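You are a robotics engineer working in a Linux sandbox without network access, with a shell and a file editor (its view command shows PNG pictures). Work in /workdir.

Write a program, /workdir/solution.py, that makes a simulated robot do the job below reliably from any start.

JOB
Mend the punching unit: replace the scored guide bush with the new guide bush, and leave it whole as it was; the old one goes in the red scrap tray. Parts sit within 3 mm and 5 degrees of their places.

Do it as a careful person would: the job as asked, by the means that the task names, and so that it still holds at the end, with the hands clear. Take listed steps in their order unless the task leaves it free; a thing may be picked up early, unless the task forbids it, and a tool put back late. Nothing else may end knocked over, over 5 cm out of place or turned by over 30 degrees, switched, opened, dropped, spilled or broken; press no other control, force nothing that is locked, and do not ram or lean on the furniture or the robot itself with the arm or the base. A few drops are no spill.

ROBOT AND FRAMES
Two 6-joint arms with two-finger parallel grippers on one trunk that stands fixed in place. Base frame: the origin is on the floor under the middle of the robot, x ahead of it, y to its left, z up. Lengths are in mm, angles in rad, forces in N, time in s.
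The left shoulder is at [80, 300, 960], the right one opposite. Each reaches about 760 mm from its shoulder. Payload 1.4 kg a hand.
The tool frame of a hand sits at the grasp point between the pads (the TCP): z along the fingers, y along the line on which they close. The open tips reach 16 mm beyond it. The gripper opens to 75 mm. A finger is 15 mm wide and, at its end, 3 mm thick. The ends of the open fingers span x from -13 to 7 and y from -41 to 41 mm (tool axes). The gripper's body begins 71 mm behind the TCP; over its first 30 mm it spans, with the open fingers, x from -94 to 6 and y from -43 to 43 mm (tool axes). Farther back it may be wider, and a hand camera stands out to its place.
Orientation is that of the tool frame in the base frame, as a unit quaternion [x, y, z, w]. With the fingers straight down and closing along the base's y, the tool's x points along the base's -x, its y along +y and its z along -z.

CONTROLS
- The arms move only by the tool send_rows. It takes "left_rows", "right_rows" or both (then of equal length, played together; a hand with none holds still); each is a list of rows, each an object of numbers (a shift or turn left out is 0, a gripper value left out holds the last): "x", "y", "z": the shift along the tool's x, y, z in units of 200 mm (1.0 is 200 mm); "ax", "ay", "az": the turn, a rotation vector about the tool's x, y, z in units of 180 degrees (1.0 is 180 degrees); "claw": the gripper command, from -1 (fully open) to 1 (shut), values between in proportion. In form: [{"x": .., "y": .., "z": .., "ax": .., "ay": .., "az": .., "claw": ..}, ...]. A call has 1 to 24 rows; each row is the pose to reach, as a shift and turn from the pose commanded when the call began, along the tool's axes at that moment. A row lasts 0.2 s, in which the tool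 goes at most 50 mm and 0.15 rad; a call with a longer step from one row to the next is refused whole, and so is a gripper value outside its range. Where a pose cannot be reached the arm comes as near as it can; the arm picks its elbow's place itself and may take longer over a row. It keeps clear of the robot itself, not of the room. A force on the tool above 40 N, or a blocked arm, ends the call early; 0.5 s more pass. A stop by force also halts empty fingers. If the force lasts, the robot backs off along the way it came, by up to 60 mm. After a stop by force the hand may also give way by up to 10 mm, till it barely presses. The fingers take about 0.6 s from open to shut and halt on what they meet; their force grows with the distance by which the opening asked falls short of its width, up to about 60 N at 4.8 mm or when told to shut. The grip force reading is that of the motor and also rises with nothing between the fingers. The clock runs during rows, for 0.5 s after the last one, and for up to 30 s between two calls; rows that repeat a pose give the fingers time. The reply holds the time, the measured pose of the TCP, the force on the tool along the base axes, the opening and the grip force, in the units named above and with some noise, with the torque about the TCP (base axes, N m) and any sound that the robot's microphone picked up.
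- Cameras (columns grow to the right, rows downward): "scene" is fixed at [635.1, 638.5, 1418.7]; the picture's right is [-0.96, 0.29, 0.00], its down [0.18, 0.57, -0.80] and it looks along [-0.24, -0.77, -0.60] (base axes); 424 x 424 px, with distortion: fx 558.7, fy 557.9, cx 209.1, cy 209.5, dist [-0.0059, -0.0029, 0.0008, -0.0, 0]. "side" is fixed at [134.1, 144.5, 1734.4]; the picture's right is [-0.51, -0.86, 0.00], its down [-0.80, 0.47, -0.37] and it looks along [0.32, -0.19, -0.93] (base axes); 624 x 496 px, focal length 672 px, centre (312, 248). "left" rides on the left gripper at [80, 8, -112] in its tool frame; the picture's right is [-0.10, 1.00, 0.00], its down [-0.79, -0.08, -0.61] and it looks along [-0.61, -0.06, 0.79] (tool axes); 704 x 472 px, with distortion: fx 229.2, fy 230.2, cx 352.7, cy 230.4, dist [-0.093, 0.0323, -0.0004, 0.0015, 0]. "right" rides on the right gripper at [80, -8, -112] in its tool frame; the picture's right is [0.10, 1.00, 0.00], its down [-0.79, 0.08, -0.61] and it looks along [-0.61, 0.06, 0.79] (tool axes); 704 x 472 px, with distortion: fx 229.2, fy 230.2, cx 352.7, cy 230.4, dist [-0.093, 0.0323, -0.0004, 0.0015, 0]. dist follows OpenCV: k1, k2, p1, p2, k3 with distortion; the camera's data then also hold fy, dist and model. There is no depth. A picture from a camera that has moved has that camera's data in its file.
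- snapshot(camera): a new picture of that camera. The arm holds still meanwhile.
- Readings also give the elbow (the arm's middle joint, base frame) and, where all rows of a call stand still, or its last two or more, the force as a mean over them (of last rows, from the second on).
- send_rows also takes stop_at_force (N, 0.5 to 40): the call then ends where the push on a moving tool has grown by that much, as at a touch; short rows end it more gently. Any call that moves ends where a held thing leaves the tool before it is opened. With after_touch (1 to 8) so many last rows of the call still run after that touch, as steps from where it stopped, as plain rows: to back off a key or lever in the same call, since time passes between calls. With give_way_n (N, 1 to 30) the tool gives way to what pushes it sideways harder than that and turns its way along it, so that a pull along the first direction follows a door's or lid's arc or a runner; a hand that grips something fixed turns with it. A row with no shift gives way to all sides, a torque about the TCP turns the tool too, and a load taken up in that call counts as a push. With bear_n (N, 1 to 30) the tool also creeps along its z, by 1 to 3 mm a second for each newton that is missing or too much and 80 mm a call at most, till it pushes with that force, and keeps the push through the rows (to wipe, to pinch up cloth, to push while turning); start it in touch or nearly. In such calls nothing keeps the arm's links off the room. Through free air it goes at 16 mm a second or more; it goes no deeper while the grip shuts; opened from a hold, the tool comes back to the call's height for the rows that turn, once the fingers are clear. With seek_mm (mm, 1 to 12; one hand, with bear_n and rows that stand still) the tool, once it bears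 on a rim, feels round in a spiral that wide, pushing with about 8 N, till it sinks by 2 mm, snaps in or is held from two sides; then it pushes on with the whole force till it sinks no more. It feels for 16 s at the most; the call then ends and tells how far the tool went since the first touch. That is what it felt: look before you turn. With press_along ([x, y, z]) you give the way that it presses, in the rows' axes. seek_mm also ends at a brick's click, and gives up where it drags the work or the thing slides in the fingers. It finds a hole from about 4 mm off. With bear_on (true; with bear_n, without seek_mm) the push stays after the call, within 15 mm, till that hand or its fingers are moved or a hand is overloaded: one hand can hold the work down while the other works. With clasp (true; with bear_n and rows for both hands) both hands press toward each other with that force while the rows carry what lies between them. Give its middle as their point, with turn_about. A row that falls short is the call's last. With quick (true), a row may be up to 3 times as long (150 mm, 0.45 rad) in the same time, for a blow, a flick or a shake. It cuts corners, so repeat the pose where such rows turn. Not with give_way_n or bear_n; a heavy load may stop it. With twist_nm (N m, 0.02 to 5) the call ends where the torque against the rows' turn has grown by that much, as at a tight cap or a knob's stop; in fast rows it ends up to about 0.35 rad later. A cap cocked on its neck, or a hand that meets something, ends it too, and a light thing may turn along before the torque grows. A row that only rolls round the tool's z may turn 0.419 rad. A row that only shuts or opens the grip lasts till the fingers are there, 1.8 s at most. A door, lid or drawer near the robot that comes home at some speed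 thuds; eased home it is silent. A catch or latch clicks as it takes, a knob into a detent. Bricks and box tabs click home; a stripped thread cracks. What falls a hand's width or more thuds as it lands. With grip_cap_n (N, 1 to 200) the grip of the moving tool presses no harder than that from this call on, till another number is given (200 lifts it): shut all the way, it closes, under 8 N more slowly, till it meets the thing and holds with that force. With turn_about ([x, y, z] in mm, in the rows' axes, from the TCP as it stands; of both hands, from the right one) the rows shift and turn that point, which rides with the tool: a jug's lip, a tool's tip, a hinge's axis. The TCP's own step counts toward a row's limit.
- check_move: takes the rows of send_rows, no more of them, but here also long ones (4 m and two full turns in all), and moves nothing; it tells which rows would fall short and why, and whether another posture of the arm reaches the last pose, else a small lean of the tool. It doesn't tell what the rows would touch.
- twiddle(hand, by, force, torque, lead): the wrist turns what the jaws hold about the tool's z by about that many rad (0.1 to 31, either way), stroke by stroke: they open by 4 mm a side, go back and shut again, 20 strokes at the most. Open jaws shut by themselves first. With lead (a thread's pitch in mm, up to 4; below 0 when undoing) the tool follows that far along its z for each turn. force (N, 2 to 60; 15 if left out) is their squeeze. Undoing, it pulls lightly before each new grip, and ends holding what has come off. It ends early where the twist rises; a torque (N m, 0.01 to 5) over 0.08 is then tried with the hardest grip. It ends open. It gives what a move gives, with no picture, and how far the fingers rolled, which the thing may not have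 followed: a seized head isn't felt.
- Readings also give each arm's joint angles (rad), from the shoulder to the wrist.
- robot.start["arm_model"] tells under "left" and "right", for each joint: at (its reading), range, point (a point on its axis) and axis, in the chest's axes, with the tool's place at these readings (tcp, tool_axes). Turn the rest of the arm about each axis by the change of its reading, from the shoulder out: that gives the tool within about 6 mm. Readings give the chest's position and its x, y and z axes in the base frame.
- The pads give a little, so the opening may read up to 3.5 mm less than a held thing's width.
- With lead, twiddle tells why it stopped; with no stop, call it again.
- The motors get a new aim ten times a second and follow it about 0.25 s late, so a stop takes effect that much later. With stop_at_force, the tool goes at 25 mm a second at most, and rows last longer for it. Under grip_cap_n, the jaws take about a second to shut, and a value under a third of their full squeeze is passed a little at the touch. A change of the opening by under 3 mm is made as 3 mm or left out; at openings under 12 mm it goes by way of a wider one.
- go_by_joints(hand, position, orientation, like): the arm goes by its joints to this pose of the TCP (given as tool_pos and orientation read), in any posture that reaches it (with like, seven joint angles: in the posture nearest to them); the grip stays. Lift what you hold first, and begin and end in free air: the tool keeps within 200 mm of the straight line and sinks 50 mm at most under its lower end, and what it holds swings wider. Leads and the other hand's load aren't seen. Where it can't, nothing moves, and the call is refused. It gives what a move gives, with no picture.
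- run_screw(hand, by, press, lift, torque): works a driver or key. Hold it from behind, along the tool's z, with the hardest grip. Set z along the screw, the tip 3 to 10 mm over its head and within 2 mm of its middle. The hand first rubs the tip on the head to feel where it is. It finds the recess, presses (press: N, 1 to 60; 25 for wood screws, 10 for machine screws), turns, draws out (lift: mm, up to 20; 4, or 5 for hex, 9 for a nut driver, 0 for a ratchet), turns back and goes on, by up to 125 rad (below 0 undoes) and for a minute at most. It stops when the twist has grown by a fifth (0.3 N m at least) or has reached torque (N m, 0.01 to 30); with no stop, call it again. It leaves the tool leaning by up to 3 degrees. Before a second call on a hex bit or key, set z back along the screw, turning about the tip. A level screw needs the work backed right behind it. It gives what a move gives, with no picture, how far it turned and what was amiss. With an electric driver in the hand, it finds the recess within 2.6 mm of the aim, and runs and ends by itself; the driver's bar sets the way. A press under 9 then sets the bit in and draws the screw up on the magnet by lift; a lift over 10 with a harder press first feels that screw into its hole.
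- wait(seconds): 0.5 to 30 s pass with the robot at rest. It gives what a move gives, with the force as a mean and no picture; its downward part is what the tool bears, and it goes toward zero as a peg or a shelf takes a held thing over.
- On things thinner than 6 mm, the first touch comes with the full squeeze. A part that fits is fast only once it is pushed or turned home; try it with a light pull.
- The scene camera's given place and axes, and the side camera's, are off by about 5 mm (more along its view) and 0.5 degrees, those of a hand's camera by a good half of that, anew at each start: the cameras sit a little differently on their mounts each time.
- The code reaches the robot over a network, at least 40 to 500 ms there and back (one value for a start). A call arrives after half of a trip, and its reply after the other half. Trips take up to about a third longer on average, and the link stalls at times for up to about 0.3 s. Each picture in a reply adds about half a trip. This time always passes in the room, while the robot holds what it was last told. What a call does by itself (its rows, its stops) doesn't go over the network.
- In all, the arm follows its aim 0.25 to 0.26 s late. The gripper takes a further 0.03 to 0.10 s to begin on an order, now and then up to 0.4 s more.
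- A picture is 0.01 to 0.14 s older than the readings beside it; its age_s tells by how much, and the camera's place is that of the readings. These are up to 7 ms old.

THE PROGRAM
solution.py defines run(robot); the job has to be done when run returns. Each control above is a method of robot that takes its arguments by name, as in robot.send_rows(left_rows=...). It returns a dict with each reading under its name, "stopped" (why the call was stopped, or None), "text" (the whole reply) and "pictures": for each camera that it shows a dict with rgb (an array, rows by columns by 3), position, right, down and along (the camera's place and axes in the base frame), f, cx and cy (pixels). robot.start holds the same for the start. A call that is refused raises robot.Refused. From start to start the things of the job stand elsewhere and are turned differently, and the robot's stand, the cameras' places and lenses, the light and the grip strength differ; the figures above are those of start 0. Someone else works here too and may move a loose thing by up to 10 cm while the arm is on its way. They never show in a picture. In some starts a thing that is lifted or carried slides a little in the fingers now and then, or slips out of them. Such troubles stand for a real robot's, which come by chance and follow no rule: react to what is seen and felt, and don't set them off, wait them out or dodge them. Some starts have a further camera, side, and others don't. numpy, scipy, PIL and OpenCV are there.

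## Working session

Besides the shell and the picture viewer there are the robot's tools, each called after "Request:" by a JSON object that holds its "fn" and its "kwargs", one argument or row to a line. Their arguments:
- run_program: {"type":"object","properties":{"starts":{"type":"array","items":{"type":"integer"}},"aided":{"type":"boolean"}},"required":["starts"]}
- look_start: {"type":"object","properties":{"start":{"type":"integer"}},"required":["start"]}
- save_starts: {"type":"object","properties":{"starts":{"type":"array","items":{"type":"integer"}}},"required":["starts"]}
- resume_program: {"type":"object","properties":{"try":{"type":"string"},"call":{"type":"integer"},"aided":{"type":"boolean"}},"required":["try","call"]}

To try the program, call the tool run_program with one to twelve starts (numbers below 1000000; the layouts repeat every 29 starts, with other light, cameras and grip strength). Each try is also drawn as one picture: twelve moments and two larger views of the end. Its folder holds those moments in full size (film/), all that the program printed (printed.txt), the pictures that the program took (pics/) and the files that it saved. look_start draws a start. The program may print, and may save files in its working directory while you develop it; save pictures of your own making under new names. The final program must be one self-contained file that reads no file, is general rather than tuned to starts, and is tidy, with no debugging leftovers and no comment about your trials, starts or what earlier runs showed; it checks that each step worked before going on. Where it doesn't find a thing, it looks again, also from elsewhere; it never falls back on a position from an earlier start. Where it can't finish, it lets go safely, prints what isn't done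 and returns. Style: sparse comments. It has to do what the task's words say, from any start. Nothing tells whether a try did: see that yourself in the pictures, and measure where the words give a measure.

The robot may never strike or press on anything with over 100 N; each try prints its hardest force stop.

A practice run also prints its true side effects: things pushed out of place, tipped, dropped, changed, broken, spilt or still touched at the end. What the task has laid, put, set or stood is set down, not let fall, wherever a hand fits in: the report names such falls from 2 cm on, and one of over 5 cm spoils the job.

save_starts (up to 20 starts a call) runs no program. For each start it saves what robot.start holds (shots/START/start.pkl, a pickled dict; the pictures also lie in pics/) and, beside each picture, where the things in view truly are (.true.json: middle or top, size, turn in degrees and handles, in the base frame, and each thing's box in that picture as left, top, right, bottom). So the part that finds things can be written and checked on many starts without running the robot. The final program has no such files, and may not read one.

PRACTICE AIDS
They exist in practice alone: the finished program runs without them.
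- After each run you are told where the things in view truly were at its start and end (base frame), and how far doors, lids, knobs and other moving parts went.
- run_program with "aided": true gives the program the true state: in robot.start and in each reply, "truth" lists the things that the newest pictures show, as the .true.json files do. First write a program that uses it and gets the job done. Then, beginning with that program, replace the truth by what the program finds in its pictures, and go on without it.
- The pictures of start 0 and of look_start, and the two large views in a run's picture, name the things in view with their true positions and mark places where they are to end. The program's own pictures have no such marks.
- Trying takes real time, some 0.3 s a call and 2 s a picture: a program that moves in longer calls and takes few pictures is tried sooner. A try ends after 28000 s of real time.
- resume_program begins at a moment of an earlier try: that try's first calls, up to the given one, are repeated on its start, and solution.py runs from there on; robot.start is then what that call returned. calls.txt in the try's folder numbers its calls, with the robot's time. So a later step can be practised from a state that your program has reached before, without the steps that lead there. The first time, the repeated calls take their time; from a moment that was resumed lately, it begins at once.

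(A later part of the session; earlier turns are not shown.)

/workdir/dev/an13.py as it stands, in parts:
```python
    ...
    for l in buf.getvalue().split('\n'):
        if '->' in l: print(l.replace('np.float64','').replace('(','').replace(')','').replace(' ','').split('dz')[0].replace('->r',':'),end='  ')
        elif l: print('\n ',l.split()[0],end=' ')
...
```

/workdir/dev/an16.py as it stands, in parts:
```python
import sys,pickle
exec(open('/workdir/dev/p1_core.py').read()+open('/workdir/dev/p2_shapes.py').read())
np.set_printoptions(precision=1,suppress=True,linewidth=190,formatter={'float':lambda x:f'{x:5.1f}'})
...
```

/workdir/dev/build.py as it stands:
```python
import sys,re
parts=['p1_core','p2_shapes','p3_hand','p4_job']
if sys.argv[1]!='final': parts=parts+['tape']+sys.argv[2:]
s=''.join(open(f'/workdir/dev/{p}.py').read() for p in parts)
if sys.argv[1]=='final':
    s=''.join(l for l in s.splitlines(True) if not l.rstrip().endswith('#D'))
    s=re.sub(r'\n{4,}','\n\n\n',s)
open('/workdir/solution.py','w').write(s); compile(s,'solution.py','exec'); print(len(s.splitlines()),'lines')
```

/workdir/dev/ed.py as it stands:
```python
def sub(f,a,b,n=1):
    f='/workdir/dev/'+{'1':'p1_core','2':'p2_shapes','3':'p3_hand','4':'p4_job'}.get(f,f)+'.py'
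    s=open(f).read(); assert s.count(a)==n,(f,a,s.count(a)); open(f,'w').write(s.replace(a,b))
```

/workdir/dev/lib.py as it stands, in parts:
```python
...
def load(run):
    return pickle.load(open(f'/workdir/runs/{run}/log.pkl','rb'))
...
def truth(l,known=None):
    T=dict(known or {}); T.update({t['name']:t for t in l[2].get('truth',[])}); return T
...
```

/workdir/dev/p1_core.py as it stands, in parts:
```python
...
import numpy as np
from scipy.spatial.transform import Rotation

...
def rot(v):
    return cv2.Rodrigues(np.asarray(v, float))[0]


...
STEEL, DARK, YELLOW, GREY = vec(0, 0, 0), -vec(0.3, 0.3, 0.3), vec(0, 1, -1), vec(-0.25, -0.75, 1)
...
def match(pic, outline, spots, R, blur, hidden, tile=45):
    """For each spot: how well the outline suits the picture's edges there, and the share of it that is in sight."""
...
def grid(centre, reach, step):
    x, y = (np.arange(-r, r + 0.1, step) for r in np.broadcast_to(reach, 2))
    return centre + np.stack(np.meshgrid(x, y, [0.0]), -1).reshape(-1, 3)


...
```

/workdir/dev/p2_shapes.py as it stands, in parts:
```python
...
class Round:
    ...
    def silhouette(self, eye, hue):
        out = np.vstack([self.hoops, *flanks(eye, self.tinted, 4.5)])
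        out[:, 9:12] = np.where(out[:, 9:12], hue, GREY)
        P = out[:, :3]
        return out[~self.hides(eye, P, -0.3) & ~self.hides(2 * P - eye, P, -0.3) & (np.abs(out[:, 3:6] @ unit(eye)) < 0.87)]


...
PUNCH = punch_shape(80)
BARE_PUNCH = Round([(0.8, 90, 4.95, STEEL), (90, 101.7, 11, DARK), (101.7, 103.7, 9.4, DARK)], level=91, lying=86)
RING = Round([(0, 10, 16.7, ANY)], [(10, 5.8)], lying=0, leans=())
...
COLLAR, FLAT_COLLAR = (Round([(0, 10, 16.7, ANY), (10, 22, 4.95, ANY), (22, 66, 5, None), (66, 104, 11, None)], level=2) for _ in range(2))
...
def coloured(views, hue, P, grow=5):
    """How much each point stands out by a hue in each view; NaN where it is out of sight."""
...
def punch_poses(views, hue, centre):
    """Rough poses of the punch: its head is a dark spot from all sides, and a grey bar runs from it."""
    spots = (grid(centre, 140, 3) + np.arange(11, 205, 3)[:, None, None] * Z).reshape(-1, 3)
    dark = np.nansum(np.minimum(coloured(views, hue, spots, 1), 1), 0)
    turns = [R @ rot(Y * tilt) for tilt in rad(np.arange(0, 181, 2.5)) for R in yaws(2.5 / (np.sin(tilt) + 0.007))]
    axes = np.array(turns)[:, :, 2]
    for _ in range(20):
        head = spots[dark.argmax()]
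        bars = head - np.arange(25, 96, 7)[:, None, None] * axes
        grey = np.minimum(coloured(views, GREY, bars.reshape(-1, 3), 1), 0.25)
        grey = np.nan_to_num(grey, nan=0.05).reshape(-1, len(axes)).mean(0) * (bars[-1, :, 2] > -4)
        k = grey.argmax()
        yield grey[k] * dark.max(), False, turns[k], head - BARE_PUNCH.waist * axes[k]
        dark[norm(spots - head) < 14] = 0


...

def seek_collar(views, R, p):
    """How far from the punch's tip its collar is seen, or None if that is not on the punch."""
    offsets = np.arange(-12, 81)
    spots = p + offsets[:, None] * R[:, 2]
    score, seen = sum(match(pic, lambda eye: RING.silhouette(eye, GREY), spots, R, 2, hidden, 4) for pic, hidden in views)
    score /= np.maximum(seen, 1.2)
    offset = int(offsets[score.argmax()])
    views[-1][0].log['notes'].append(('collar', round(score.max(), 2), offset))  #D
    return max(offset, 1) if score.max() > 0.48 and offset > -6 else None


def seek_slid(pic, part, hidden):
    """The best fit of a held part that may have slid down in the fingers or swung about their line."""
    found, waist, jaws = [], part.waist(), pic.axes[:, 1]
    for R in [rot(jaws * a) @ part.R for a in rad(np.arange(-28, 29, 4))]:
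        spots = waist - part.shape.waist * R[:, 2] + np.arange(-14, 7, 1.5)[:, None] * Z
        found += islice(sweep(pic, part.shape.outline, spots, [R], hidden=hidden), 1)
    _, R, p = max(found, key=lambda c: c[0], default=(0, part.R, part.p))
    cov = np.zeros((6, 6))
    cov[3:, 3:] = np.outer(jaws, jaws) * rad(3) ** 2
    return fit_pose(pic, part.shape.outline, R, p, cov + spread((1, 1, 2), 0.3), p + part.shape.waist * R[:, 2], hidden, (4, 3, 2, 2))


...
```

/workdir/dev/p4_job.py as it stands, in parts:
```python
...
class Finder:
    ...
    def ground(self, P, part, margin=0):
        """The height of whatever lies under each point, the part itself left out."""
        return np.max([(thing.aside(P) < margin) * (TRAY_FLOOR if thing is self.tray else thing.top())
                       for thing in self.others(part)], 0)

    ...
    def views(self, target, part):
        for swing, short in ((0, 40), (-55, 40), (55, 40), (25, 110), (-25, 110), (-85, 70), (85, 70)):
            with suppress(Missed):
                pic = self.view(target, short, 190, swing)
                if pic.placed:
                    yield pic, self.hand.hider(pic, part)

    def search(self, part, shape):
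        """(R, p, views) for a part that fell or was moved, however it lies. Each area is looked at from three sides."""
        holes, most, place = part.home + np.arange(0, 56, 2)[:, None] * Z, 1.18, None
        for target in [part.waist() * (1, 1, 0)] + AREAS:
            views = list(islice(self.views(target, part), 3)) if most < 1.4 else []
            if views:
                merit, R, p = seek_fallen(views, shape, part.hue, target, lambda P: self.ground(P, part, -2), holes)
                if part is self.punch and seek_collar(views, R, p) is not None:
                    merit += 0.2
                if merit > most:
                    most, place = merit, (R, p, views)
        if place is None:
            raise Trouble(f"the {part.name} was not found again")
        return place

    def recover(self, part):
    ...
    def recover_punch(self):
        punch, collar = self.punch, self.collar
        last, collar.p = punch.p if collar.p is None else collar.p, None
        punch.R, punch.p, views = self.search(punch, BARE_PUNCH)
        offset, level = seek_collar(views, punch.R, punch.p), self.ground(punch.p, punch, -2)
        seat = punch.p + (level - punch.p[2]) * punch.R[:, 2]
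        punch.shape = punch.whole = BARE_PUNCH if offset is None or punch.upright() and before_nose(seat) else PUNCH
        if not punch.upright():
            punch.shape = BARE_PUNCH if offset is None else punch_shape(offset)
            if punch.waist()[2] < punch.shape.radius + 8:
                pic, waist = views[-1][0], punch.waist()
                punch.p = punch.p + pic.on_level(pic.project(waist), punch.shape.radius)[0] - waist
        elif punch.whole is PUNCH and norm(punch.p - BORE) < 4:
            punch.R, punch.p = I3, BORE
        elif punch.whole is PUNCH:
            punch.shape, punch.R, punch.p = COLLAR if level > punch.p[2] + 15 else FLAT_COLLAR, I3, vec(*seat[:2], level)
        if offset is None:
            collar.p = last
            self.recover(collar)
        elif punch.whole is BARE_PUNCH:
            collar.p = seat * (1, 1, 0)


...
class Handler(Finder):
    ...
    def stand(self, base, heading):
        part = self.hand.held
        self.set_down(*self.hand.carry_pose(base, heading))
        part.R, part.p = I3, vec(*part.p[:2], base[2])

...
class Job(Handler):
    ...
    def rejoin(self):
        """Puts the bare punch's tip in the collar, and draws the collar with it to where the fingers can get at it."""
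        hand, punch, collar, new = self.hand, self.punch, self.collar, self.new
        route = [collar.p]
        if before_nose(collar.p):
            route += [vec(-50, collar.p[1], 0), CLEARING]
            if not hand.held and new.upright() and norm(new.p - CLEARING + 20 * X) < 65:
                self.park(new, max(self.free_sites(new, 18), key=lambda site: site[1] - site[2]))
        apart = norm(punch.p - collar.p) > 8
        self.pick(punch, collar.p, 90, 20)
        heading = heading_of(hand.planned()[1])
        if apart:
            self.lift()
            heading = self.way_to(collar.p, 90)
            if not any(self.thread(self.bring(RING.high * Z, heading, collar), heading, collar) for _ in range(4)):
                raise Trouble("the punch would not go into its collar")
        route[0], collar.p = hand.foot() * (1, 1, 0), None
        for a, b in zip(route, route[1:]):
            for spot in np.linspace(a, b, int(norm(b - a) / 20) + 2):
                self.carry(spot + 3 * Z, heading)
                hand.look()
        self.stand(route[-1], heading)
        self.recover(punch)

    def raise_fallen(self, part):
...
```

Request:
{"fn": "resume_program", "kwargs": {
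  "try": "035_start7",
  "call": 27,
  "aided": true
}}

```text
start 7: the program ran to its end; ended at 562 s after 146 calls; force stops 0; side effects: none; picture: runs/041_start7/film.png
truly, at the start (base frame, mm): guide bush middle [403.0, -129.0, 767.0], turned 112.0 degrees; stripper spring middle [483.0, -122.0, 849.0], turned -90.0 degrees; spring collar middle [483.0, -122.0, 871.0], turned -90.0 degrees; headed punch middle [483.0, -122.0, 838.0], turned -90.0 degrees; scored guide bush middle [483.0, -122.0, 811.0], turned -90.0 degrees; red scrap tray top [473.0, 100.0, 744.0], turned -90.0 degrees; tool block middle [463.0, -215.0, 755.0], turned -90.0 degrees; punching unit frame middle [483.0, -66.0, 781.0], turned -90.0 degrees; scrap tray middle [473.0, 100.0, 754.0], turned -90.0 degrees; green plug gauge middle [449.0, 253.0, 773.0], turned -90.0 degrees; blue plug gauge middle [425.0, 297.0, 773.0], turned -90.0 degrees; red plug gauge middle [497.0, 253.0, 773.0], turned -90.0 degrees; white plug gauge middle [473.0, 297.0, 773.0], turned -90.0 degrees; gauge block middle [473.0, 275.0, 751.0], turned -90.0 degrees; leaflet middle [662.0, -140.0, 873.0], turned -89.0 degrees; yellow plug gauge middle [521.0, 297.0, 773.0], turned -90.0 degrees
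truly, at the end (base frame, mm): guide bush middle [397.0, -6.0, 767.0], turned 127.0 degrees; stripper spring middle [483.0, -122.0, 849.0], turned -90.0 degrees; spring collar middle [423.0, -137.0, 745.0], turned -74.0 degrees; headed punch middle [423.0, -137.0, 792.0], turned -92.0 degrees; scored guide bush middle [483.0, -122.0, 811.0], turned -90.0 degrees; red scrap tray top [473.0, 100.0, 744.0], turned -90.0 degrees; leaflet middle [662.0, -140.0, 873.0], turned -89.0 degrees; punching unit frame middle [483.0, -66.0, 781.0], turned -90.0 degrees; tool block middle [463.0, -216.0, 755.0], turned -90.0 degrees; scrap tray middle [473.0, 100.0, 754.0], turned -90.0 degrees; blue plug gauge middle [425.0, 297.0, 773.0], turned -90.0 degrees; green plug gauge middle [449.0, 253.0, 773.0], turned -90.0 degrees; white plug gauge middle [473.0, 297.0, 773.0], turned -90.0 degrees; red plug gauge middle [497.0, 253.0, 773.0], turned -90.0 degrees; gauge block middle [473.0, 275.0, 751.0], turned -90.0 degrees; yellow plug gauge middle [521.0, 297.0, 773.0], turned -90.0 degrees
Trouble the collar was not found again
```

```bash
cd /workdir; python3 dev/sum.py runs/041*; python3 dev/show.py 041_start7 | cut -c1-200 | tail -42
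```

```text
== 041_start7 Trouble the collar was not found again | 
  2 unplaced views 0.42
  3 any 7 0.63 0.82 other 158 0.64 0.44
  found punch (2 -52 51) t7 err (1 2 -1) T 8
  25 any 72 0.45 0.4 other 7 0.39 0.45
  28 any 8 0.63 0.64 other 144 0.43 0.33
  31 unplaced views 0.28
  32 any 56 0.52 0.55 other 71 0.44 0.44
  36 any 137 0.52 0.41 other 55 0.35 0.35
  39 any 63 0.26 0.38 other 70 0.2 0.32
  42 any 1 0.37 0.32 other 0 0.21 0.48
  45 any 1 0.64 0.35 other 1 0.39 0.3
  48 unplaced views 0.27
  49 any 1 0.58 0.25 other 1 0.45 0.25
  53 any 1 0.58 0.28 other 1 0.46 0.34
  56 any 1 0.52 0.27 other 2 0.43 0.3
15 c54 rejoin 0.98/298 tcp(1.6 -56.1 109.3) g20.6 part(6.2 -52.0 1.0) tilt(-0.1 -0.7) err(2.0 -2.6 81.0) T0 
16 c56 rejoin 0.98/278 tcp(-14.9 -54.9 108.5) g20.6 part(-10.6 -52.5 0.2) tilt(0.1 0.1) err(0.5 -0.8 80.2) T0 
17 c58 rejoin 0.98/256 tcp(-35.6 -51.9 110.1) g20.6 part(-31.6 -49.6 1.8) tilt(0.2 0.3) err(0.7 0.2 81.8) T0 
18 c60 rejoin 0.98/219 tcp(-55.0 -48.8 111.8) g20.6 part(-50.8 -46.7 3.5) tilt(0.2 0.4) err(0.4 0.3 83.5) T0 
19 c62 rejoin 0.97/218 tcp(-55.5 -48.0 111.9) g20.6 part(-51.3 -46.1 3.5) tilt(0.1 0.4) err(-0.1 0.0 83.5) T0 
20 c64 rejoin 0.95/224 tcp(-58.5 -33.2 111.1) g20.6 part(-54.0 -31.2 2.8) tilt(-0.0 0.4) err(-0.0 -0.1 82.8) T0 
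21 c66 rejoin 0.93/238 tcp(-60.5 -17.2 110.6) g20.6 part(-56.0 -15.4 2.3) tilt(-0.1 0.5) err(-0.1 0.8 82.3) T0 
22 c70 release 0.92/231 tcp(-63.0 -17.8 107.5) g20.6 part(-59.8 -16.3 -0.8) tilt(0.7 0.7) err(1.1 0.2 79.2) T0 
23 c75 views 0.95/250 tcp(-95.7 -31.6 192.1) g43.6 
24 c77 views 0.99/270 tcp(-93.6 5.4 191.9) g43.6 
25 c79 views 0.80/238 tcp(-68.3 -56.0 190.8) g43.6 any 7 0.39 0.45 (-66.0 -22.0 63.0) 0|any 72 0.45 0.4 (-61.4 -50.9 18.0) 0|any 146 0.17 0.4 (-51.3 -6.9 84.3) 0|any 8 0.12 0.18 (86.2 -78.9 49.7) 0|an
26 c81 views 0.99/224 tcp(-73.4 31.5 189.6) g43.6 
27 c83 views 0.99/272 tcp(-75.2 64.4 190.8) g43.6 
28 c85 views 0.75/242 tcp(-46.5 11.6 190.2) g43.6 any 8 0.63 0.64 (-65.2 -14.8 52.6) 0|any 7 0.56 0.45 (-59.7 -13.8 60.5) 0|any 72 0.09 0.28 (-57.7 199.4 155.6) 0|any 56 0.24 0.22 (-34.5 -39.5 55.9) 0
29 c87 views 0.96/287 tcp(-59.5 -150.2 189.1) g43.6 
30 c89 views 0.89/84 tcp(-44.1 -123.4 192.9) g43.6 
31 c91 views 0.28/81 tcp(-40.8 -184.5 189.5) g43.6 
32 c93 views 0.93/153 tcp(-118.6 -200.9 191.0) g43.6 any 47 0.31 0.3 (100.0 -68.3 2.8) 0|any 71 0.44 0.44 (-58.5 -51.7 15.5) 0|any 49 0.43 0.4 (-60.5 0.6 80.2) 0|any 56 0.52 0.55 (-44.9 5.4 80.0) 0|an
33 c95 views 0.96/88 tcp(-49.3 200.9 182.9) g43.6 
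34 c97 views 0.97/286 tcp(-57.6 234.1 179.5) g43.6 
35 c100 views 1.00/26 tcp(-14.4 190.1 185.6) g43.6 
36 c102 views 0.89/155 tcp(-59.0 131.6 201.8) g43.6 any 83 0.11 0.42 (-12.3 408.0 63.6) 0|any 55 0.35 0.35 (-37.2 379.2 99.3) 0|any 56 0.17 0.31 (-54.2 370.5 108.1) 0|any 123 0.1 0.36 (-97.4 182.1 204
37 c104 views 0.84/146 tcp(52.9 31.2 196.4) g43.6 
38 c106 views 0.93/114 tcp(60.0 70.3 191.2) g43.6 
39 c109 views 0.80/234 tcp(77.9 10.2 188.7) g43.6 any 74 0.28 0.34 (91.4 9.7 12.8) 0|any 30 0.15 0.24 (-25.5 -3.4 92.1) 0|any 63 0.26 0.38 (88.2 12.8 16.9) 0|any 70 0.2 0.32 (87.7 26.3 12.8) 0|any 57 
40 c111 views 0.95/252 tcp(-94.2 -36.3 192.2) g43.6 
41 c113 views 0.99/262 tcp(-93.2 5.7 189.2) g43.6 
42 c115 views 0.78/233 tcp(-68.7 -57.6 190.5) g43.6 any 1 0.37 0.32 (-61.1 -8.3 110.2) 0|any 1 0.36 0.32 (-61.1 -8.0 110.3) 0|any 0 0.18 0.2 (-36.5 114.1 87.6) 0|any 0 0.2 0.46 (-149.8 115.2 5.2) 0|an
43 c117 views 0.97/216 tcp(-76.6 29.3 189.0) g43.6 
44 c119 views 0.98/268 tcp(-73.8 64.7 189.5) g43.6 
45 c121 views 0.69/222 tcp(-45.1 11.8 190.7) g43.6 any 1 0.64 0.35 (91.4 175.5 5.5) 0|any 1 0.64 0.35 (91.4 175.4 5.5) 0|any 0 0.49 0.18 (93.5 -63.5 4.9) 0|any 0 0.49 0.18 (93.7 -63.7 4.9) 0|any 0 0.3
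46 c123 views 0.96/292 tcp(-58.7 -150.9 189.6) g43.6 
47 c125 views 0.91/87 tcp(-44.7 -123.2 193.7) g43.6 
48 c127 views 0.27/73 tcp(-40.5 -185.3 189.8) g43.6 
49 c129 views 0.92/152 tcp(-118.9 -199.9 194.0) g43.6 any 1 0.58 0.25 (103.9 -214.3 6.0) 0|any 1 0.57 0.25 (103.9 -214.3 6.0) 0|any 1 0.31 0.31 (-73.4 -22.8 110.1) 0|any 1 0.45 0.25 (102.5 -55.7 5.0) 
50 c131 views 0.99/84 tcp(-47.7 201.4 179.1) g43.6 
51 c133 views 0.97/286 tcp(-57.9 236.1 182.6) g43.6 
52 c136 views 1.00/26 tcp(-15.0 190.3 185.6) g43.6 
53 c138 views 0.89/155 tcp(-58.4 131.1 199.8) g43.6 any 1 0.58 0.28 (91.6 175.5 5.5) 0|any 0 0.59 0.25 (97.8 174.7 5.7) 0|any 1 0.46 0.34 (-146.5 362.2 4.8) 0|any 1 0.46 0.34 (-146.5 362.1 4.8) 0|any 
54 c140 views 0.85/148 tcp(53.0 32.6 195.1) g43.6 
55 c142 views 0.94/108 tcp(60.6 67.5 196.2) g43.6 
56 c145 views 0.80/234 tcp(74.2 10.6 177.9) g43.6 any 1 0.52 0.27 (95.0 179.7 4.9) 0|any 1 0.52 0.27 (95.0 179.6 4.9) 0|any 2 0.43 0.3 (97.1 65.5 5.1) 0|any 2 0.41 0.26 (97.5 74.7 4.8) 0|any 0 0.39 0.
```

```bash
cd /workdir; cat dev/full.py; python3 dev/full.py 041_start7:23,24,25,27
```

```text
exec(open('/workdir/dev/lib.py').read())
ims=[]
for a in sys.argv[1:]:
    run,idx=a.split(':'); L=looks(run)
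    for i in map(int,idx.split(',')):
        pic=picture(L[i]); im=pic.img[::-1,::-1].clip(0,255); im=(255*(im/np.percentile(im,99.5)).clip(0,1)**.8).astype(np.uint8)[60:].copy()
        cv2.putText(im,f'{run[-9:]} {i} {L[i][1]}',(4,16),0,.5,(0,255,255),1); ims.append(im)
sheet(ims,min(2,len(ims)))
```

View /tmp/v.png

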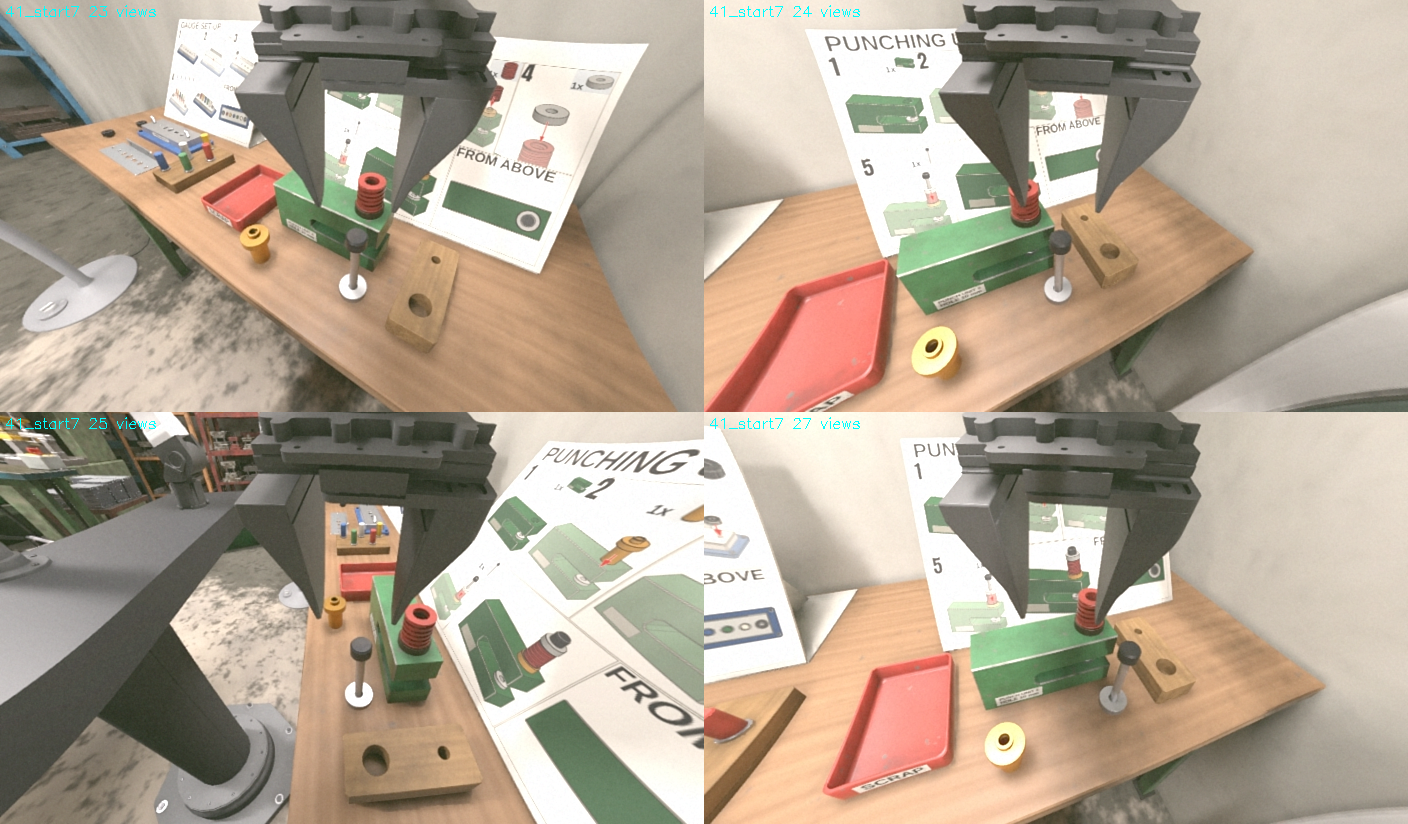

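```bash
cd /workdir; cat dev/pc.py dev/pc0.py; python3 dev/show.py 041_start7 25 29 | cut -c1-900
```

```text
exec(open('/workdir/dev/pc0.py').read())
out={}
for run,_ in CASES[int(sys.argv[1])::2]:
    vs=getcase(run)
    for gi,g in enumerate((vs[:3],vs[3:6])):
        if not g: continue
        c=dict(vs=[v[0] for v in g],part='punch'); F,part,views,target=setup(c); T=g[-1][1]; tr=toW(T,'headed punch')[0]
        t=time.time(); m,R,p=seek_fallen(views,BARE_PUNCH,DARK+GREY,target,None,part.home+np.arange(0,56,2)[:,None]*Z)
        N=[n for v in views for n in v[0].log['notes'] if n[0]=='any']
        b=lambda N: max([(round(n[2]+n[3],2),n[2],n[3]) for n in N],default='')
        out[run,gi]=(m,R,p,c,T); seek_collar(views,R,p); ct=(toW(T,'spring collar')[0]-p)
        print(run[2:],gi,int(np.abs(tr-target)[:2].max()),round(m,2),round(np.degrees(np.arccos(R[2,2]))),T['headed punch'].get('tilt'),'err',(p+52*R[:,2]-tr).round(),'good',b([n for n in N if norm(n[4]-tr)<9]),'bad',b([n for n in N if norm(n[4]-tr)>=9]),views[-1][0].log['notes'][-1][1:],round(ct@R[:,2]-5) if norm(np.cross(ct,R[:,2]))<12 else None,flush=True)
pickle.dump(out,open('/tmp/pc%s.pkl'%sys.argv[1],'wb'))
exec(open('/workdir/dev/sf.py').read().split("if __name__")[0])
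CASES=[('035_start%d'%s,None) for s in (1,2,5,6,7,12,13,20)]+[('036_start41',None),('034_start14',None)]
def getcase(run):
    L=load(run); T={}; vs=[]; on=False
    for l in L:
        if l[0]=='drop' and l[1]=='punch': on=True
        if l[0]=='look':
            T=truth(l,T)
            if on and l[1] in('views','recover') and l[4]['share']>.62: vs.append((l,dict(T)))
    return vs
25 c79 views 0.80/238 tcp(-68.3 -56.0 190.8) g43.6 any 7 0.39 0.45 (-66.0 -22.0 63.0) 0|any 72 0.45 0.4 (-61.4 -50.9 18.0) 0|any 146 0.17 0.4 (-51.3 -6.9 84.3) 0|any 8 0.12 0.18 (86.2 -78.9 49.7) 0|any 143 0.41 0.36 (-49.3 -20.2 80.1) 0|any 158 0.2 0.33 (-53.2 -29.9 78.2) 0|any 148 0.36 0.4 (-79.9 -21.0 129.3) 0|any 66 -0.07 0.27 (-142.4 129.0 174.1) 0|any 67 0.37 0.41 (-46.6 24.7 71.1) 0|any 141 0.1 0.42 (-52.8 -34.3 101.3) 0|any 76 0.32 0.25 (-64.0 -45.9 35.2) 0|any 107 0.11 0.14 (51.3 -78.7 47.0) 0|any 36 0.17 0.16 (-24.6 -154.3 137.5) 0|any 73 0.39 0.43 (-153.1 101.7 40.9) 0|any 82 0.24 0.28 (-103.9 -27.8 19.1) 0|any 160 0.0 0.21 (-171.6 68.0 222.6) 0|any 170 0.09 0.31 (-184.7 28.9 230.8) 0|any 170 0.16 0.35 (-157.4 -75.2 78.2) 0|collar 0.22 3
26 c81 views 0.99/224 tcp(-73.4 31.5 189.6) g43.6 
27 c83 views 0.99/272 tcp(-75.2 64.4 190.8) g43.6 
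28 c85 views 0.75/242 tcp(-46.5 11.6 190.2) g43.6 any 8 0.63 0.64 (-65.2 -14.8 52.6) 0|any 7 0.56 0.45 (-59.7 -13.8 60.5) 0|any 72 0.09 0.28 (-57.7 199.4 155.6) 0|any 56 0.24 0.22 (-34.5 -39.5 55.9) 0|any 8 0.58 0.65 (-65.2 -14.8 52.6) 0|any 120 0.06 0.43 (-124.7 138.2 183.4) 0|any 35 0.17 0.32 (-75.0 -0.3 117.5) 0|any 34 0.14 0.31 (-106.2 44.1 160.9) 0|any 58 -0.08 0.25 (-108.7 195.2 154.6) 0|any 45 0.08 0.27 (-95.1 21.8 147.5) 0|any 69 0.05 0.25 (-126.7 167.8 173.1) 0|any 74 0.11 0.36 (0.7 -40.0 113.5) 0|any 74 0.22 0.4 (-19.5 128.1 2.4) 0|any 109 0.21 0.26 (-29.3 127.5 29.4) 0|any 119 0.38 0.28 (-56.5 133.4 38.1) 0|any 41 0.19 0.21 (-12.3 -65.3 147.9) 0|any 144 0.43 0.33 (-75.1 -3.4 118.7) 0|any 104 0.26 0.31 (-40.6 120.1 37.2) 0|any 133 0.08 0.32 (-123.9 57.3 228.2) 0|collar 0.39 21|collar 0.39 21
```

```bash
cd /workdir; cat dev/sf.py | head -30; cat > /tmp/e.py <<'E'
exec(open('/workdir/dev/ed.py').read())
sub('2','''    spots = (grid(centre, 140, 3) + np.arange(11, 205, 3)[:, None, None] * Z).reshape(-1, 3)
    dark = np.nansum(np.minimum(coloured(views, hue, spots, 1), 1), 0)
''','''    spots = (grid(centre, 140, 3) + np.arange(11, 205, 3)[:, None, None] * Z).reshape(-1, 3)
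    dark = np.nansum(np.minimum(coloured(views, hue, spots, 1), 1), 0)
    dark = gaussian_filter(dark.reshape(-1, 94, 94), 1.5).ravel()
''')
sub('1','''from scipy.spatial.transform''','''from scipy.ndimage import gaussian_filter
from scipy.spatial.transform''')
E
cp -r dev/p2_shapes.py /tmp/p2_before.py; cp dev/p1_core.py /tmp/p1_before.py; python3 /tmp/e.py
cat > dev/pc0.py <<'E'
exec(open('/workdir/dev/sf.py').read().split("if __name__")[0])
CASES=[('035_start%d'%s,None) for s in (1,2,5,6,7,12,13,20)]+[('036_start41',None),('034_start14',None),('041_start7',None),('037_start12',None),('037_start6',None),('037_start7',None)]
def getcase(run):
    L=load(run); T={}; vs=[]; on=False; k=-1
    for l in L:
        if l[0]=='drop' and l[1]=='punch': on=True
        if l[0]=='look':
            T=truth(l,T); k+=1; on=on or run=='041_start7' and k>22
            if on and l[1] in('views','recover') and l[4]['share']>.62: vs.append((l,dict(T)))
    return vs
E
(python3 dev/pc.py 0 > /tmp/pc0.txt 2>&1 &  python3 dev/pc.py 1 > /tmp/pc1.txt 2>&1; wait); cat /tmp/pc0.txt /tmp/pc1.txt | sed 's/np.float64//g' | cut -c1-170
```

```text
exec(open('/workdir/dev/lib.py').read())
exec(open('/workdir/dev/p4_job.py').read().split('class Grip')[0])
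NAME={'punch':('headed punch',52),'spring':('stripper spring',17),'scored bush':('scored guide bush',27.5),'new bush':('guide bush',27.5)}
import os
def cases():
    if os.path.exists('/tmp/cases.pkl'): return pickle.load(open('/tmp/cases.pkl','rb'))
    out=[]
    for run in sorted(os.listdir('/workdir/runs')):
        if run<'028' or not os.path.exists(f'/workdir/runs/{run}/log.pkl'): continue
        L=load(run); T={}; k=-1; vs=[]; part=None
        for l in L:
            if l[0]=='drop': part=l[1]
            if l[0]=='astray':
                for n in NAME:
                    if n in l[1]: part=n
            if l[0]=='look':
                k+=1; T=truth(l,T)
                if l[1] in('views','recover') and l[4]['share']>.62: vs.append(l)
                elif l[1] not in('views','recover'): vs=[]
                if any(n[0]=='any' for n in l[4]['notes']):
                    seen=[t['name'] for v in vs[-3:] for t in v[2].get('truth',[])]
                    n=NAME[part][0]
                    out.append(dict(run=run,k=k,part=part,vs=vs[-3:],true=toW(T,n)[0] if n in seen else None,tilt=T[n].get('tilt') if n in T else None,notes=l[4]['notes'])); vs=[]
    pickle.dump(out,open('/tmp/cases.pkl','wb')); return out
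class H: pass
def setup(c):
    F=Finder.__new__(Finder)
    F.frame,F.block,F.tray=Thing('frame',FRAME),Thing('tool block',BLOCK),Thing('scrap tray',TRAY)
    F.old,F.new=Thing("scored bush", OLD_BUSH, SEAT, DARK), Thing("new bush", NEW_BUSH, SEAT, YELLOW)
    F.spring,F.punch=Thing("spring", SPRING, SPIGOT, RED), Thing("punch", PUNCH, BORE, DARK)
5_start1 0 49 1.46 5 5 err [ 2. -0. -1.] good (1.46, 0.62, 0.84) bad (0.83, 0.49, 0.34) ((0.67), 29) 28
5_start1 1 151 1.19 4 5 err [ 2.  0. -2.] good (1.19, 0.38, 0.81) bad (1.09, 0.62, 0.47) ((0.62), 29) 29
5_start5 0 46 1.91 1 0 err [ 2. -0. -1.] good (1.9, 1.07, 0.83) bad (1.43, 0.9, 0.53) ((0.57), 80) 81
5_start5 1 149 0.92 67 0 err [-39. -53. -79.] good  bad (0.92, 0.54, 0.38) ((0.24), 47) None
5_start7 0 11 1.27 9 8 err [-0.  2. -2.] good (1.27, 0.61, 0.66) bad (1.05, 0.54, 0.51) ((0.68), 8) 2
5_start7 1 102 1.3 7 8 err [ 0.  1. -2.] good (1.29, 0.51, 0.78) bad (1.06, 0.55, 0.51) ((0.92), 4) 1
5_start13 0 20 1.23 11 11 err [ 1.  1. -0.] good (1.23, 0.54, 0.69) bad (0.78, 0.5, 0.28) ((0.91), 4) 0
5_start13 1 100 0.99 37 11 err [33. 14. 11.] good  bad (0.98, 0.55, 0.43) ((0.27), 80) None
6_start41 0 0 1.93 0 0 err [ 1. -1. -1.] good (1.93, 1.08, 0.85) bad (1.03, 0.63, 0.4) ((0.73), 80) 81
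1_start7 0 0 1.08 3 0 err [ 1.  4. -1.] good (1.07, 0.3, 0.77) bad (0.84, 0.5, 0.34) ((0.81), 3) 1
1_start7 1 66 1.36 1 0 err [ 0.  1. -1.] good (1.36, 0.5, 0.86) bad (1.07, 0.58, 0.49) ((0.92), 3) 1
7_start6 0 70 0.66 30 116 err [120. 162.  -9.] good  bad (0.66, 0.33, 0.33) ((0.09), 12) None
7_start6 1 179 0.83 53 116 err [-38. 228.   5.] good  bad (0.83, 0.44, 0.39) ((0.25), 13) None
5_start2 0 32 1.57 2 2 err [ 1. -2. -1.] good (1.56, 0.71, 0.85) bad (1.02, 0.7, 0.32) ((0.78), 29) 28
5_start2 1 157 0.88 1 2 err [ 1.  1. -1.] good (0.89, 0.32, 0.57) bad (0.73, 0.45, 0.28) ((0.57), 24) 28
5_start6 0 152 0.63 1 82 err [ 29. 217. 138.] good  bad (0.63, 0.35, 0.28) ((0.16), 47) None
5_start6 1 61 1.31 85 82 err [-1.  4.  5.] good (1.32, 0.74, 0.58) bad (0.7, 0.35, 0.35) ((0.66), 80) 76
5_start12 0 41 1.23 11 14 err [1. 3. 2.] good (1.23, 0.51, 0.72) bad (0.77, 0.35, 0.42) ((0.72), -10) -1
5_start12 1 103 1.42 14 14 err [ 0.  0. -1.] good (1.43, 0.61, 0.82) bad (1.1, 0.59, 0.51) ((0.92), 4) 3
5_start20 0 220 0.68 38 86 err [111. 344.  27.] good  bad (0.68, 0.28, 0.4) ((0.24), 3) None
5_start20 1 128 1.4 85 86 err [-1.  7.  5.] good (1.4, 0.82, 0.58) bad (1.27, 0.71, 0.56) ((0.22), 78) None
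4_start14 0 166 1.5 85 86 err [ 4.  3. -2.] good (1.49, 0.93, 0.56) bad (1.28, 0.74, 0.54) ((0.25), 80) None
7_start12 0 8 1.46 1 0 err [ 2.  1. -1.] good (1.46, 0.62, 0.84) bad (0.7, 0.32, 0.38) ((0.53), -8) -9
7_start12 1 9 1.46 2 0 err [ 0.  1. -2.] good (1.46, 0.59, 0.87) bad (0.71, 0.35, 0.36) ((0.66), -8) -8
7_start7 0 66 0.88 78 150 err [-14.   5. -21.] good  bad (0.88, 0.48, 0.4) ((0.66), 23) None
7_start7 1 169 0.94 74 150 err [-63. 339. -45.] good  bad (0.94, 0.47, 0.47) ((0.13), -9) None
```

```bash
cd /workdir; cat > /tmp/e.py <<'E'
exec(open('/workdir/dev/ed.py').read())
sub('4','''        self.stand(route[-1], heading)
        self.recover(punch)
''','''        self.stand(route[-1], heading)
        punch.shape, punch.whole = FLAT_COLLAR, PUNCH
''')
E
python3 /tmp/e.py; python3 dev/mkr.py t_punch.txt 035_start7:27 035_start12:25 035_start13:25 035_start6:24 035_start20:26 037_start12:25 037_start7:26 037_start6:25 034_start14:24 >/dev/null
```

```text
(no output)
```

Request:
{"fn": "resume_program", "kwargs": {
  "try": "035_start13",
  "call": 25,
  "aided": true
}}

```text
start 13: the program ran to its end; ended at 416 s after 79 calls; force stops 0; side effects: none; picture: runs/042_start13/film.png
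truly, at the start (base frame, mm): guide bush middle [460.0, -297.0, 767.0], turned 131.0 degrees; stripper spring middle [483.0, -122.0, 849.0], turned -90.0 degrees; spring collar middle [483.0, -122.0, 871.0], turned -90.0 degrees; headed punch middle [483.0, -122.0, 838.0], turned -90.0 degrees; scored guide bush middle [483.0, -122.0, 811.0], turned -90.0 degrees; red scrap tray top [473.0, 100.0, 744.0], turned -90.0 degrees; tool block middle [463.0, -215.0, 755.0], turned -90.0 degrees; punching unit frame middle [483.0, -66.0, 781.0], turned -90.0 degrees; scrap tray middle [473.0, 100.0, 754.0], turned -90.0 degrees; green plug gauge middle [449.0, 253.0, 773.0], turned -90.0 degrees; blue plug gauge middle [425.0, 297.0, 773.0], turned -90.0 degrees; red plug gauge middle [497.0, 253.0, 773.0], turned -90.0 degrees; leaflet middle [660.0, -195.0, 873.0], turned -85.0 degrees; white plug gauge middle [473.0, 297.0, 773.0], turned -90.0 degrees; gauge block middle [473.0, 275.0, 751.0], turned -90.0 degrees; yellow plug gauge middle [521.0, 297.0, 773.0], turned -90.0 degrees
truly, at the end (base frame, mm): guide bush middle [460.0, -297.0, 767.0], turned 131.0 degrees; stripper spring middle [483.0, -122.0, 849.0], turned -90.0 degrees; spring collar middle [485.0, -173.0, 746.0], turned -106.0 degrees; headed punch middle [489.0, -166.0, 792.0], turned -98.0 degrees; scored guide bush middle [483.0, -122.0, 811.0], turned -90.0 degrees; red scrap tray top [473.0, 100.0, 744.0], turned -90.0 degrees; leaflet middle [660.0, -195.0, 873.0], turned -85.0 degrees; punching unit frame middle [483.0, -66.0, 781.0], turned -90.0 degrees; tool block middle [463.0, -216.0, 755.0], turned -90.0 degrees; scrap tray middle [473.0, 100.0, 754.0], turned -90.0 degrees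; blue plug gauge middle [425.0, 297.0, 773.0], turned -90.0 degrees; green plug gauge middle [449.0, 253.0, 773.0], turned -90.0 degrees; white plug gauge middle [473.0, 297.0, 773.0], turned -90.0 degrees; red plug gauge middle [497.0, 253.0, 773.0], turned -90.0 degrees; gauge block middle [473.0, 275.0, 751.0], turned -90.0 degrees; yellow plug gauge middle [521.0, 297.0, 773.0], turned -90.0 degrees
Trouble the collar was not found again
```

```bash
cd /workdir; python3 dev/sum.py runs/042*; python3 dev/show.py 042_start13 0 5| cut -c1-100;  python3 dev/show.py 042_start13 0 8| grep -o 'collar.*'; python3 dev/full.py 042_start13:0,1,2,3
```

```text
== 042_start13 Trouble the collar was not found again | 
  2 any 16 0.73 0.64 other 1 0.45 0.25
  5 any 65 0.38 0.51 other 49 0.42 0.43
  8 unplaced views 0.60
  9 any 40 0.62 0.43 other 67 0.65 0.4
  13 any 131 0.43 0.38 other 127 0.39 0.42
  16 any 31 0.37 0.33 other 52 0.21 0.37
  19 any 0 0.43 0.32 other 0 0.48 0.25
  22 unplaced views 0.38
  23 any 0 0.32 0.42 other 0 0.34 0.31
  26 any 1 0.48 0.31 other 0 0.39 0.26
  30 any 0 0.38 0.3 other 1 0.36 0.3
  33 any 1 0.38 0.38 other 1 0.47 0.23
0 c4 views 0.85/278 tcp(-26.2 -70.5 217.6) g55.1 
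1 c7 views 0.98/177 tcp(-16.9 -42.1 251.5) g55.1 
2 c10 views 0.79/100 tcp(11.7 -98.2 257.3) g55.1 any 1 0.45 0.25 (3.3 1.3 151.5) 0|any 0 0.08 0.2 (-
3 c12 views 0.90/249 tcp(-74.6 14.7 192.4) g55.1 
4 c14 views 0.97/260 tcp(-78.0 63.8 192.4) g55.1 
collar 0.37 22|collar 0.37 22
collar 0.18 27
```

View /tmp/v.png

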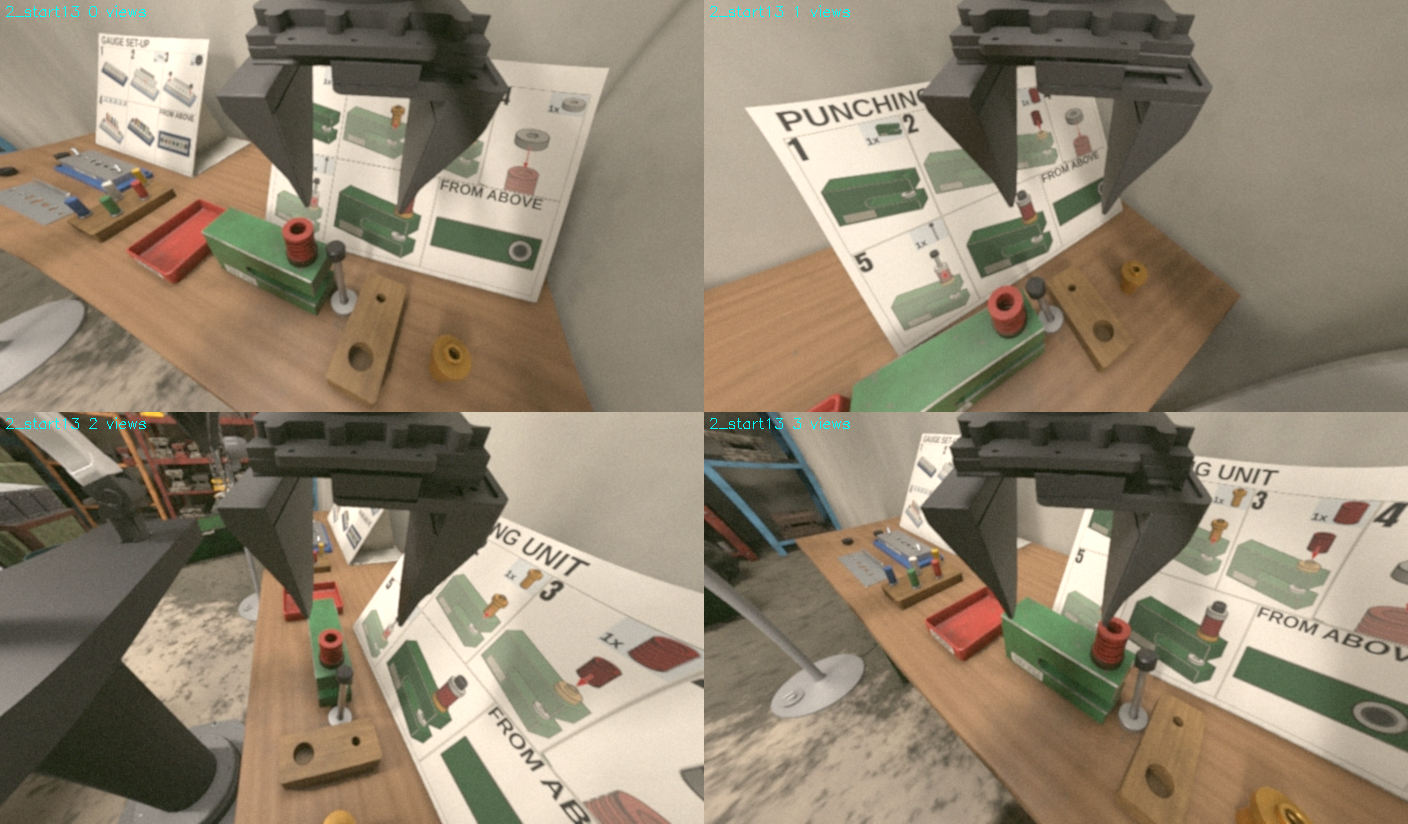

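```bash
cd /workdir; sed -n 30,60p dev/sf.py; python3 dev/show.py 042_start13 17 20| cut -c1-700
```

```text
    F.spring,F.punch=Thing("spring", SPRING, SPIGOT, RED), Thing("punch", PUNCH, BORE, DARK)
    F.things=[F.frame,F.block,F.tray,F.old,F.new,F.spring,F.punch]
    d=c['vs'][-1][4]
    for t in F.things: t.R,t.p=d['things'][t.name]
    if norm(F.punch.p[:2])>10: F.punch.shape=COLLAR
    part=next(t for t in F.things if t.name==c['part']); views=[]
    for l in c['vs']:
        pic=picture(l); pic.log={'notes':[]}; h=H(); h.gap=pic.gap; h.things=F.things
        views.append((pic,Hand.hider(h,pic,part)))
    p=views[0][0]; 
    target=np.mean([v[0].tcp+40*unit(np.cross(v[0].axes[:,1],Z)) for v in views],0)*(1,1,0)
    return F,part,views,target
if __name__=='__main__':
  for i,c in enumerate(cases()):
    if len(sys.argv)>1 and str(i) not in sys.argv[1].split(','): continue
    F,part,views,target=setup(c); t=time.time()
    holes=part.home+np.arange(56)[:,None]*Z
    r=seek_fallen(views,part.whole,part.hue,target,lambda P:F.ground(P,part,-2),holes)
    N=[n for v in views for n in v[0].log['notes'] if n[0]=='any']; tr=c['true']
    good=[n for n in N if tr is not None and norm(n[4]-tr)<9]; bad=[n for n in N if tr is None or norm(n[4]-tr)>=9]
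    b=lambda N: max([(round(n[2]+n[3],2),n[1],n[2],n[3],float(n[5]),int(norm(n[4]-tr)) if tr is not None else 0) for n in N],default='')
    print(i,c['run'][2:].replace('start',''),c['k'],c['part'][:3],len(views),None if tr is None else tr.round().astype(int),'' if tr is None else int(np.abs(tr-target)[:2].max()),c['tilt'],'good',b(good),'bad',b(bad)[:1],'FOUND' if r else '-',flush=True)
17 c44 views 0.92/268 tcp(-25.2 -75.2 193.0) g55.1 
18 c46 views 0.97/178 tcp(-16.6 -43.3 194.0) g55.1 
19 c48 views 0.91/67 tcp(7.3 -101.9 189.4) g55.1 any 0 0.47 0.24 (89.0 -21.4 5.0) 0|any 0 0.48 0.25 (89.1 -18.7 5.1) 0|any 0 0.42 0.21 (98.4 -129.9 5.3) 0|any 0 0.43 0.32 (5.8 -36.0 108.1) 0|any 1 0.37 0.33 (6.6 -38.2 107.6) 0|any 0 0.42 0.22 (98.4 -129.5 5.1) 0|any 0 0.44 0.23 (84.2 20.7 5.0) 0|any 1 0.44 0.24 (84.0 21.1 5.1) 0
```

```bash
cd /workdir; cat > /tmp/e.py <<'E'
exec(open('/workdir/dev/ed.py').read())
s=open('/workdir/dev/p2_shapes.py').read()
a=s.index('def seek_collar'); b=s.index('def seek_slid')
s=s[:a]+'''def seek_collar(views, R, p):
    """The punch's pose, bettered by its collar, and how far that is from its tip; None if it is not on the punch."""
    head, offsets = p + BARE_PUNCH.waist * R[:, 2], np.arange(-12, 81)
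    swings = [R @ rot(v / 100) for v in sorted(grid(np.zeros(3), 9, 1.5), key=norm)]
    spots = np.array([head + (offsets[:, None] - BARE_PUNCH.waist) * A[:, 2] for A in swings]).reshape(-1, 3)
    score, seen = sum(match(pic, lambda eye: RING.silhouette(eye, GREY), spots, R, 2, hidden, 15) for pic, hidden in views)
    score = (score / np.maximum(seen, 1.2)).reshape(len(swings), -1) - np.linspace(0, 0.1, len(swings))[:, None]
    i, k = np.unravel_index(score.argmax(), score.shape)
    views[-1][0].log['notes'].append(('collar', round(score.max(), 2), offsets[k], i))  #D
    if score.max() < 0.48 or offsets[k] < -5:
        return R, p, None
    return swings[i], head - BARE_PUNCH.waist * swings[i][:, 2], max(int(offsets[k]), 1)


'''+s[b:]
open('/workdir/dev/p2_shapes.py','w').write(s)
sub('4','seek_collar(views, R, p) is not None:','seek_collar(views, R, p)[2]:')
sub('4','''        punch.R, punch.p, views = self.search(punch, BARE_PUNCH)
        offset, level = seek_collar(views, punch.R, punch.p), self.ground(punch.p, punch, -2)
''','''        R, p, views = self.search(punch, BARE_PUNCH)
        punch.R, punch.p, offset = seek_collar(views, R, p)
        level = self.ground(punch.p, punch, -2)
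''')
E
python3 /tmp/e.py
sed -i "s/('037_start7',None)\]/('037_start7',None),('042_start13',None)]/; s/on=on or run=='041_start7' and k>22/on=on or run=='041_start7' and k>22 or run=='042_start13'/" dev/pc0.py
sed -i "s/out\[run,gi\]=(m,R,p,c,T); seek_collar(views,R,p);/out[run,gi]=(m,R,p,c,T); R,p,_=seek_collar(views,R,p);/" dev/pc.py
(python3 dev/pc.py 0 > /tmp/pc0.txt 2>&1 &  python3 dev/pc.py 1 > /tmp/pc1.txt 2>&1; wait); cat /tmp/pc0.txt /tmp/pc1.txt | sed 's/np.float64//g; s/np.int64//g; s/good.*bad ([^)]*)//' | cut -c1-170
```

```text
Still running in the background as job /tmp/bash_jobs.1000/415971dfd8fd (pid 12136).
```

```bash
cd /workdir; cat /tmp/bash_jobs.1000/415971dfd8fd/rc 2>/dev/null; cat /tmp/pc0.txt /tmp/pc1.txt | sed 's/np.float64//g; s/np.int64//g; s/good.*bad ([^)]*)//' | cut -c1-170; ps aux | grep pc.py | head
```

```text
0
5_start1 0 49 1.46 7 5 err [-0. -0. -1.]  ((0.65), (33), (28)) 28
5_start1 1 151 1.19 3 5 err [ 3.  0. -2.]  ((0.63), (27), (1)) 29
5_start5 0 46 1.91 1 0 err [ 1.  1. -1.]  ((0.57), (80), (3)) 81
5_start5 1 149 0.92 67 0 err [-39. -53. -79.]  ((0.31), (7), (26)) None
5_start7 0 11 1.27 10 8 err [-0.  3. -2.]  ((0.7), (9), (4)) 2
5_start7 1 102 1.3 7 8 err [ 1.  1. -2.]  ((0.92), (2), (3)) 1
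5_start13 0 20 1.23 11 11 err [ 1.  1. -0.]  ((0.91), (5), (0)) 0
5_start13 1 100 0.99 37 11 err [33. 14. 11.]  ((0.4), (-11), (96)) None
6_start41 0 0 1.93 2 0 err [ 1.  0. -1.]  ((0.74), (79), (11)) 81
1_start7 0 0 1.08 1 0 err [ 1.  2. -1.]  ((0.9), (3), (13)) 1
1_start7 1 66 1.36 1 0 err [ 0.  1. -1.]  ((0.92), (3), (0)) 1
7_start6 0 70 0.66 30 116 err [120. 162.  -9.]  ((0.13), (2), (115)) None
7_start6 1 179 0.83 53 116 err [-34. 230.   5.]  ((0.65), (13), (117)) None
2_start13 0 17 1.4 13 11 err [-0.  2. -2.]  ((0.84), (8), (103)) 2
2_start13 1 91 0.87 73 11 err [-78. 266. -52.]  ((0.16), (25), (39)) None
5_start2 0 32 1.57 2 2 err [ 1. -1. -1.]  ((0.75), (27), (3)) 28
5_start2 1 157 0.88 2 2 err [ 2. -0. -1.]  ((0.69), (26), (5)) 28
5_start6 0 152 0.63 1 82 err [ 29. 217. 138.]  ((0.29), (46), (112)) None
5_start6 1 61 1.31 85 82 err [-1.  4.  5.]  ((0.66), (80), (0)) 76
5_start12 0 41 1.23 11 14 err [1. 3. 2.]  ((0.84), (-10), (12)) -1
5_start12 1 103 1.42 15 14 err [-0. -1. -1.]  ((0.92), (6), (8)) 3
5_start20 0 220 0.68 38 86 err [111. 344.  27.]  ((0.28), (4), (69)) None
5_start20 1 128 1.4 85 86 err [-1.  7.  5.]  ((0.24), (78), (11)) None
4_start14 0 166 1.5 85 86 err [ 4.  3. -2.]  ((0.3), (1), (46)) None
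7_start12 0 8 1.46 1 0 err [ 2.  1. -1.]  ((0.86), (-7), (66)) -9
7_start12 1 9 1.46 5 0 err [-1.  4. -2.]  ((0.87), (-5), (56)) -8
7_start7 0 66 0.88 79 150 err [-14.   5. -21.]  ((0.69), (23), (4)) None
7_start7 1 169 0.94 74 150 err [-63. 339. -45.]  ((0.15), (-6), (11)) None
agent    12378  0.0  0.0   4320  2676 ?        S    01:18   0:00 grep pc.py
```

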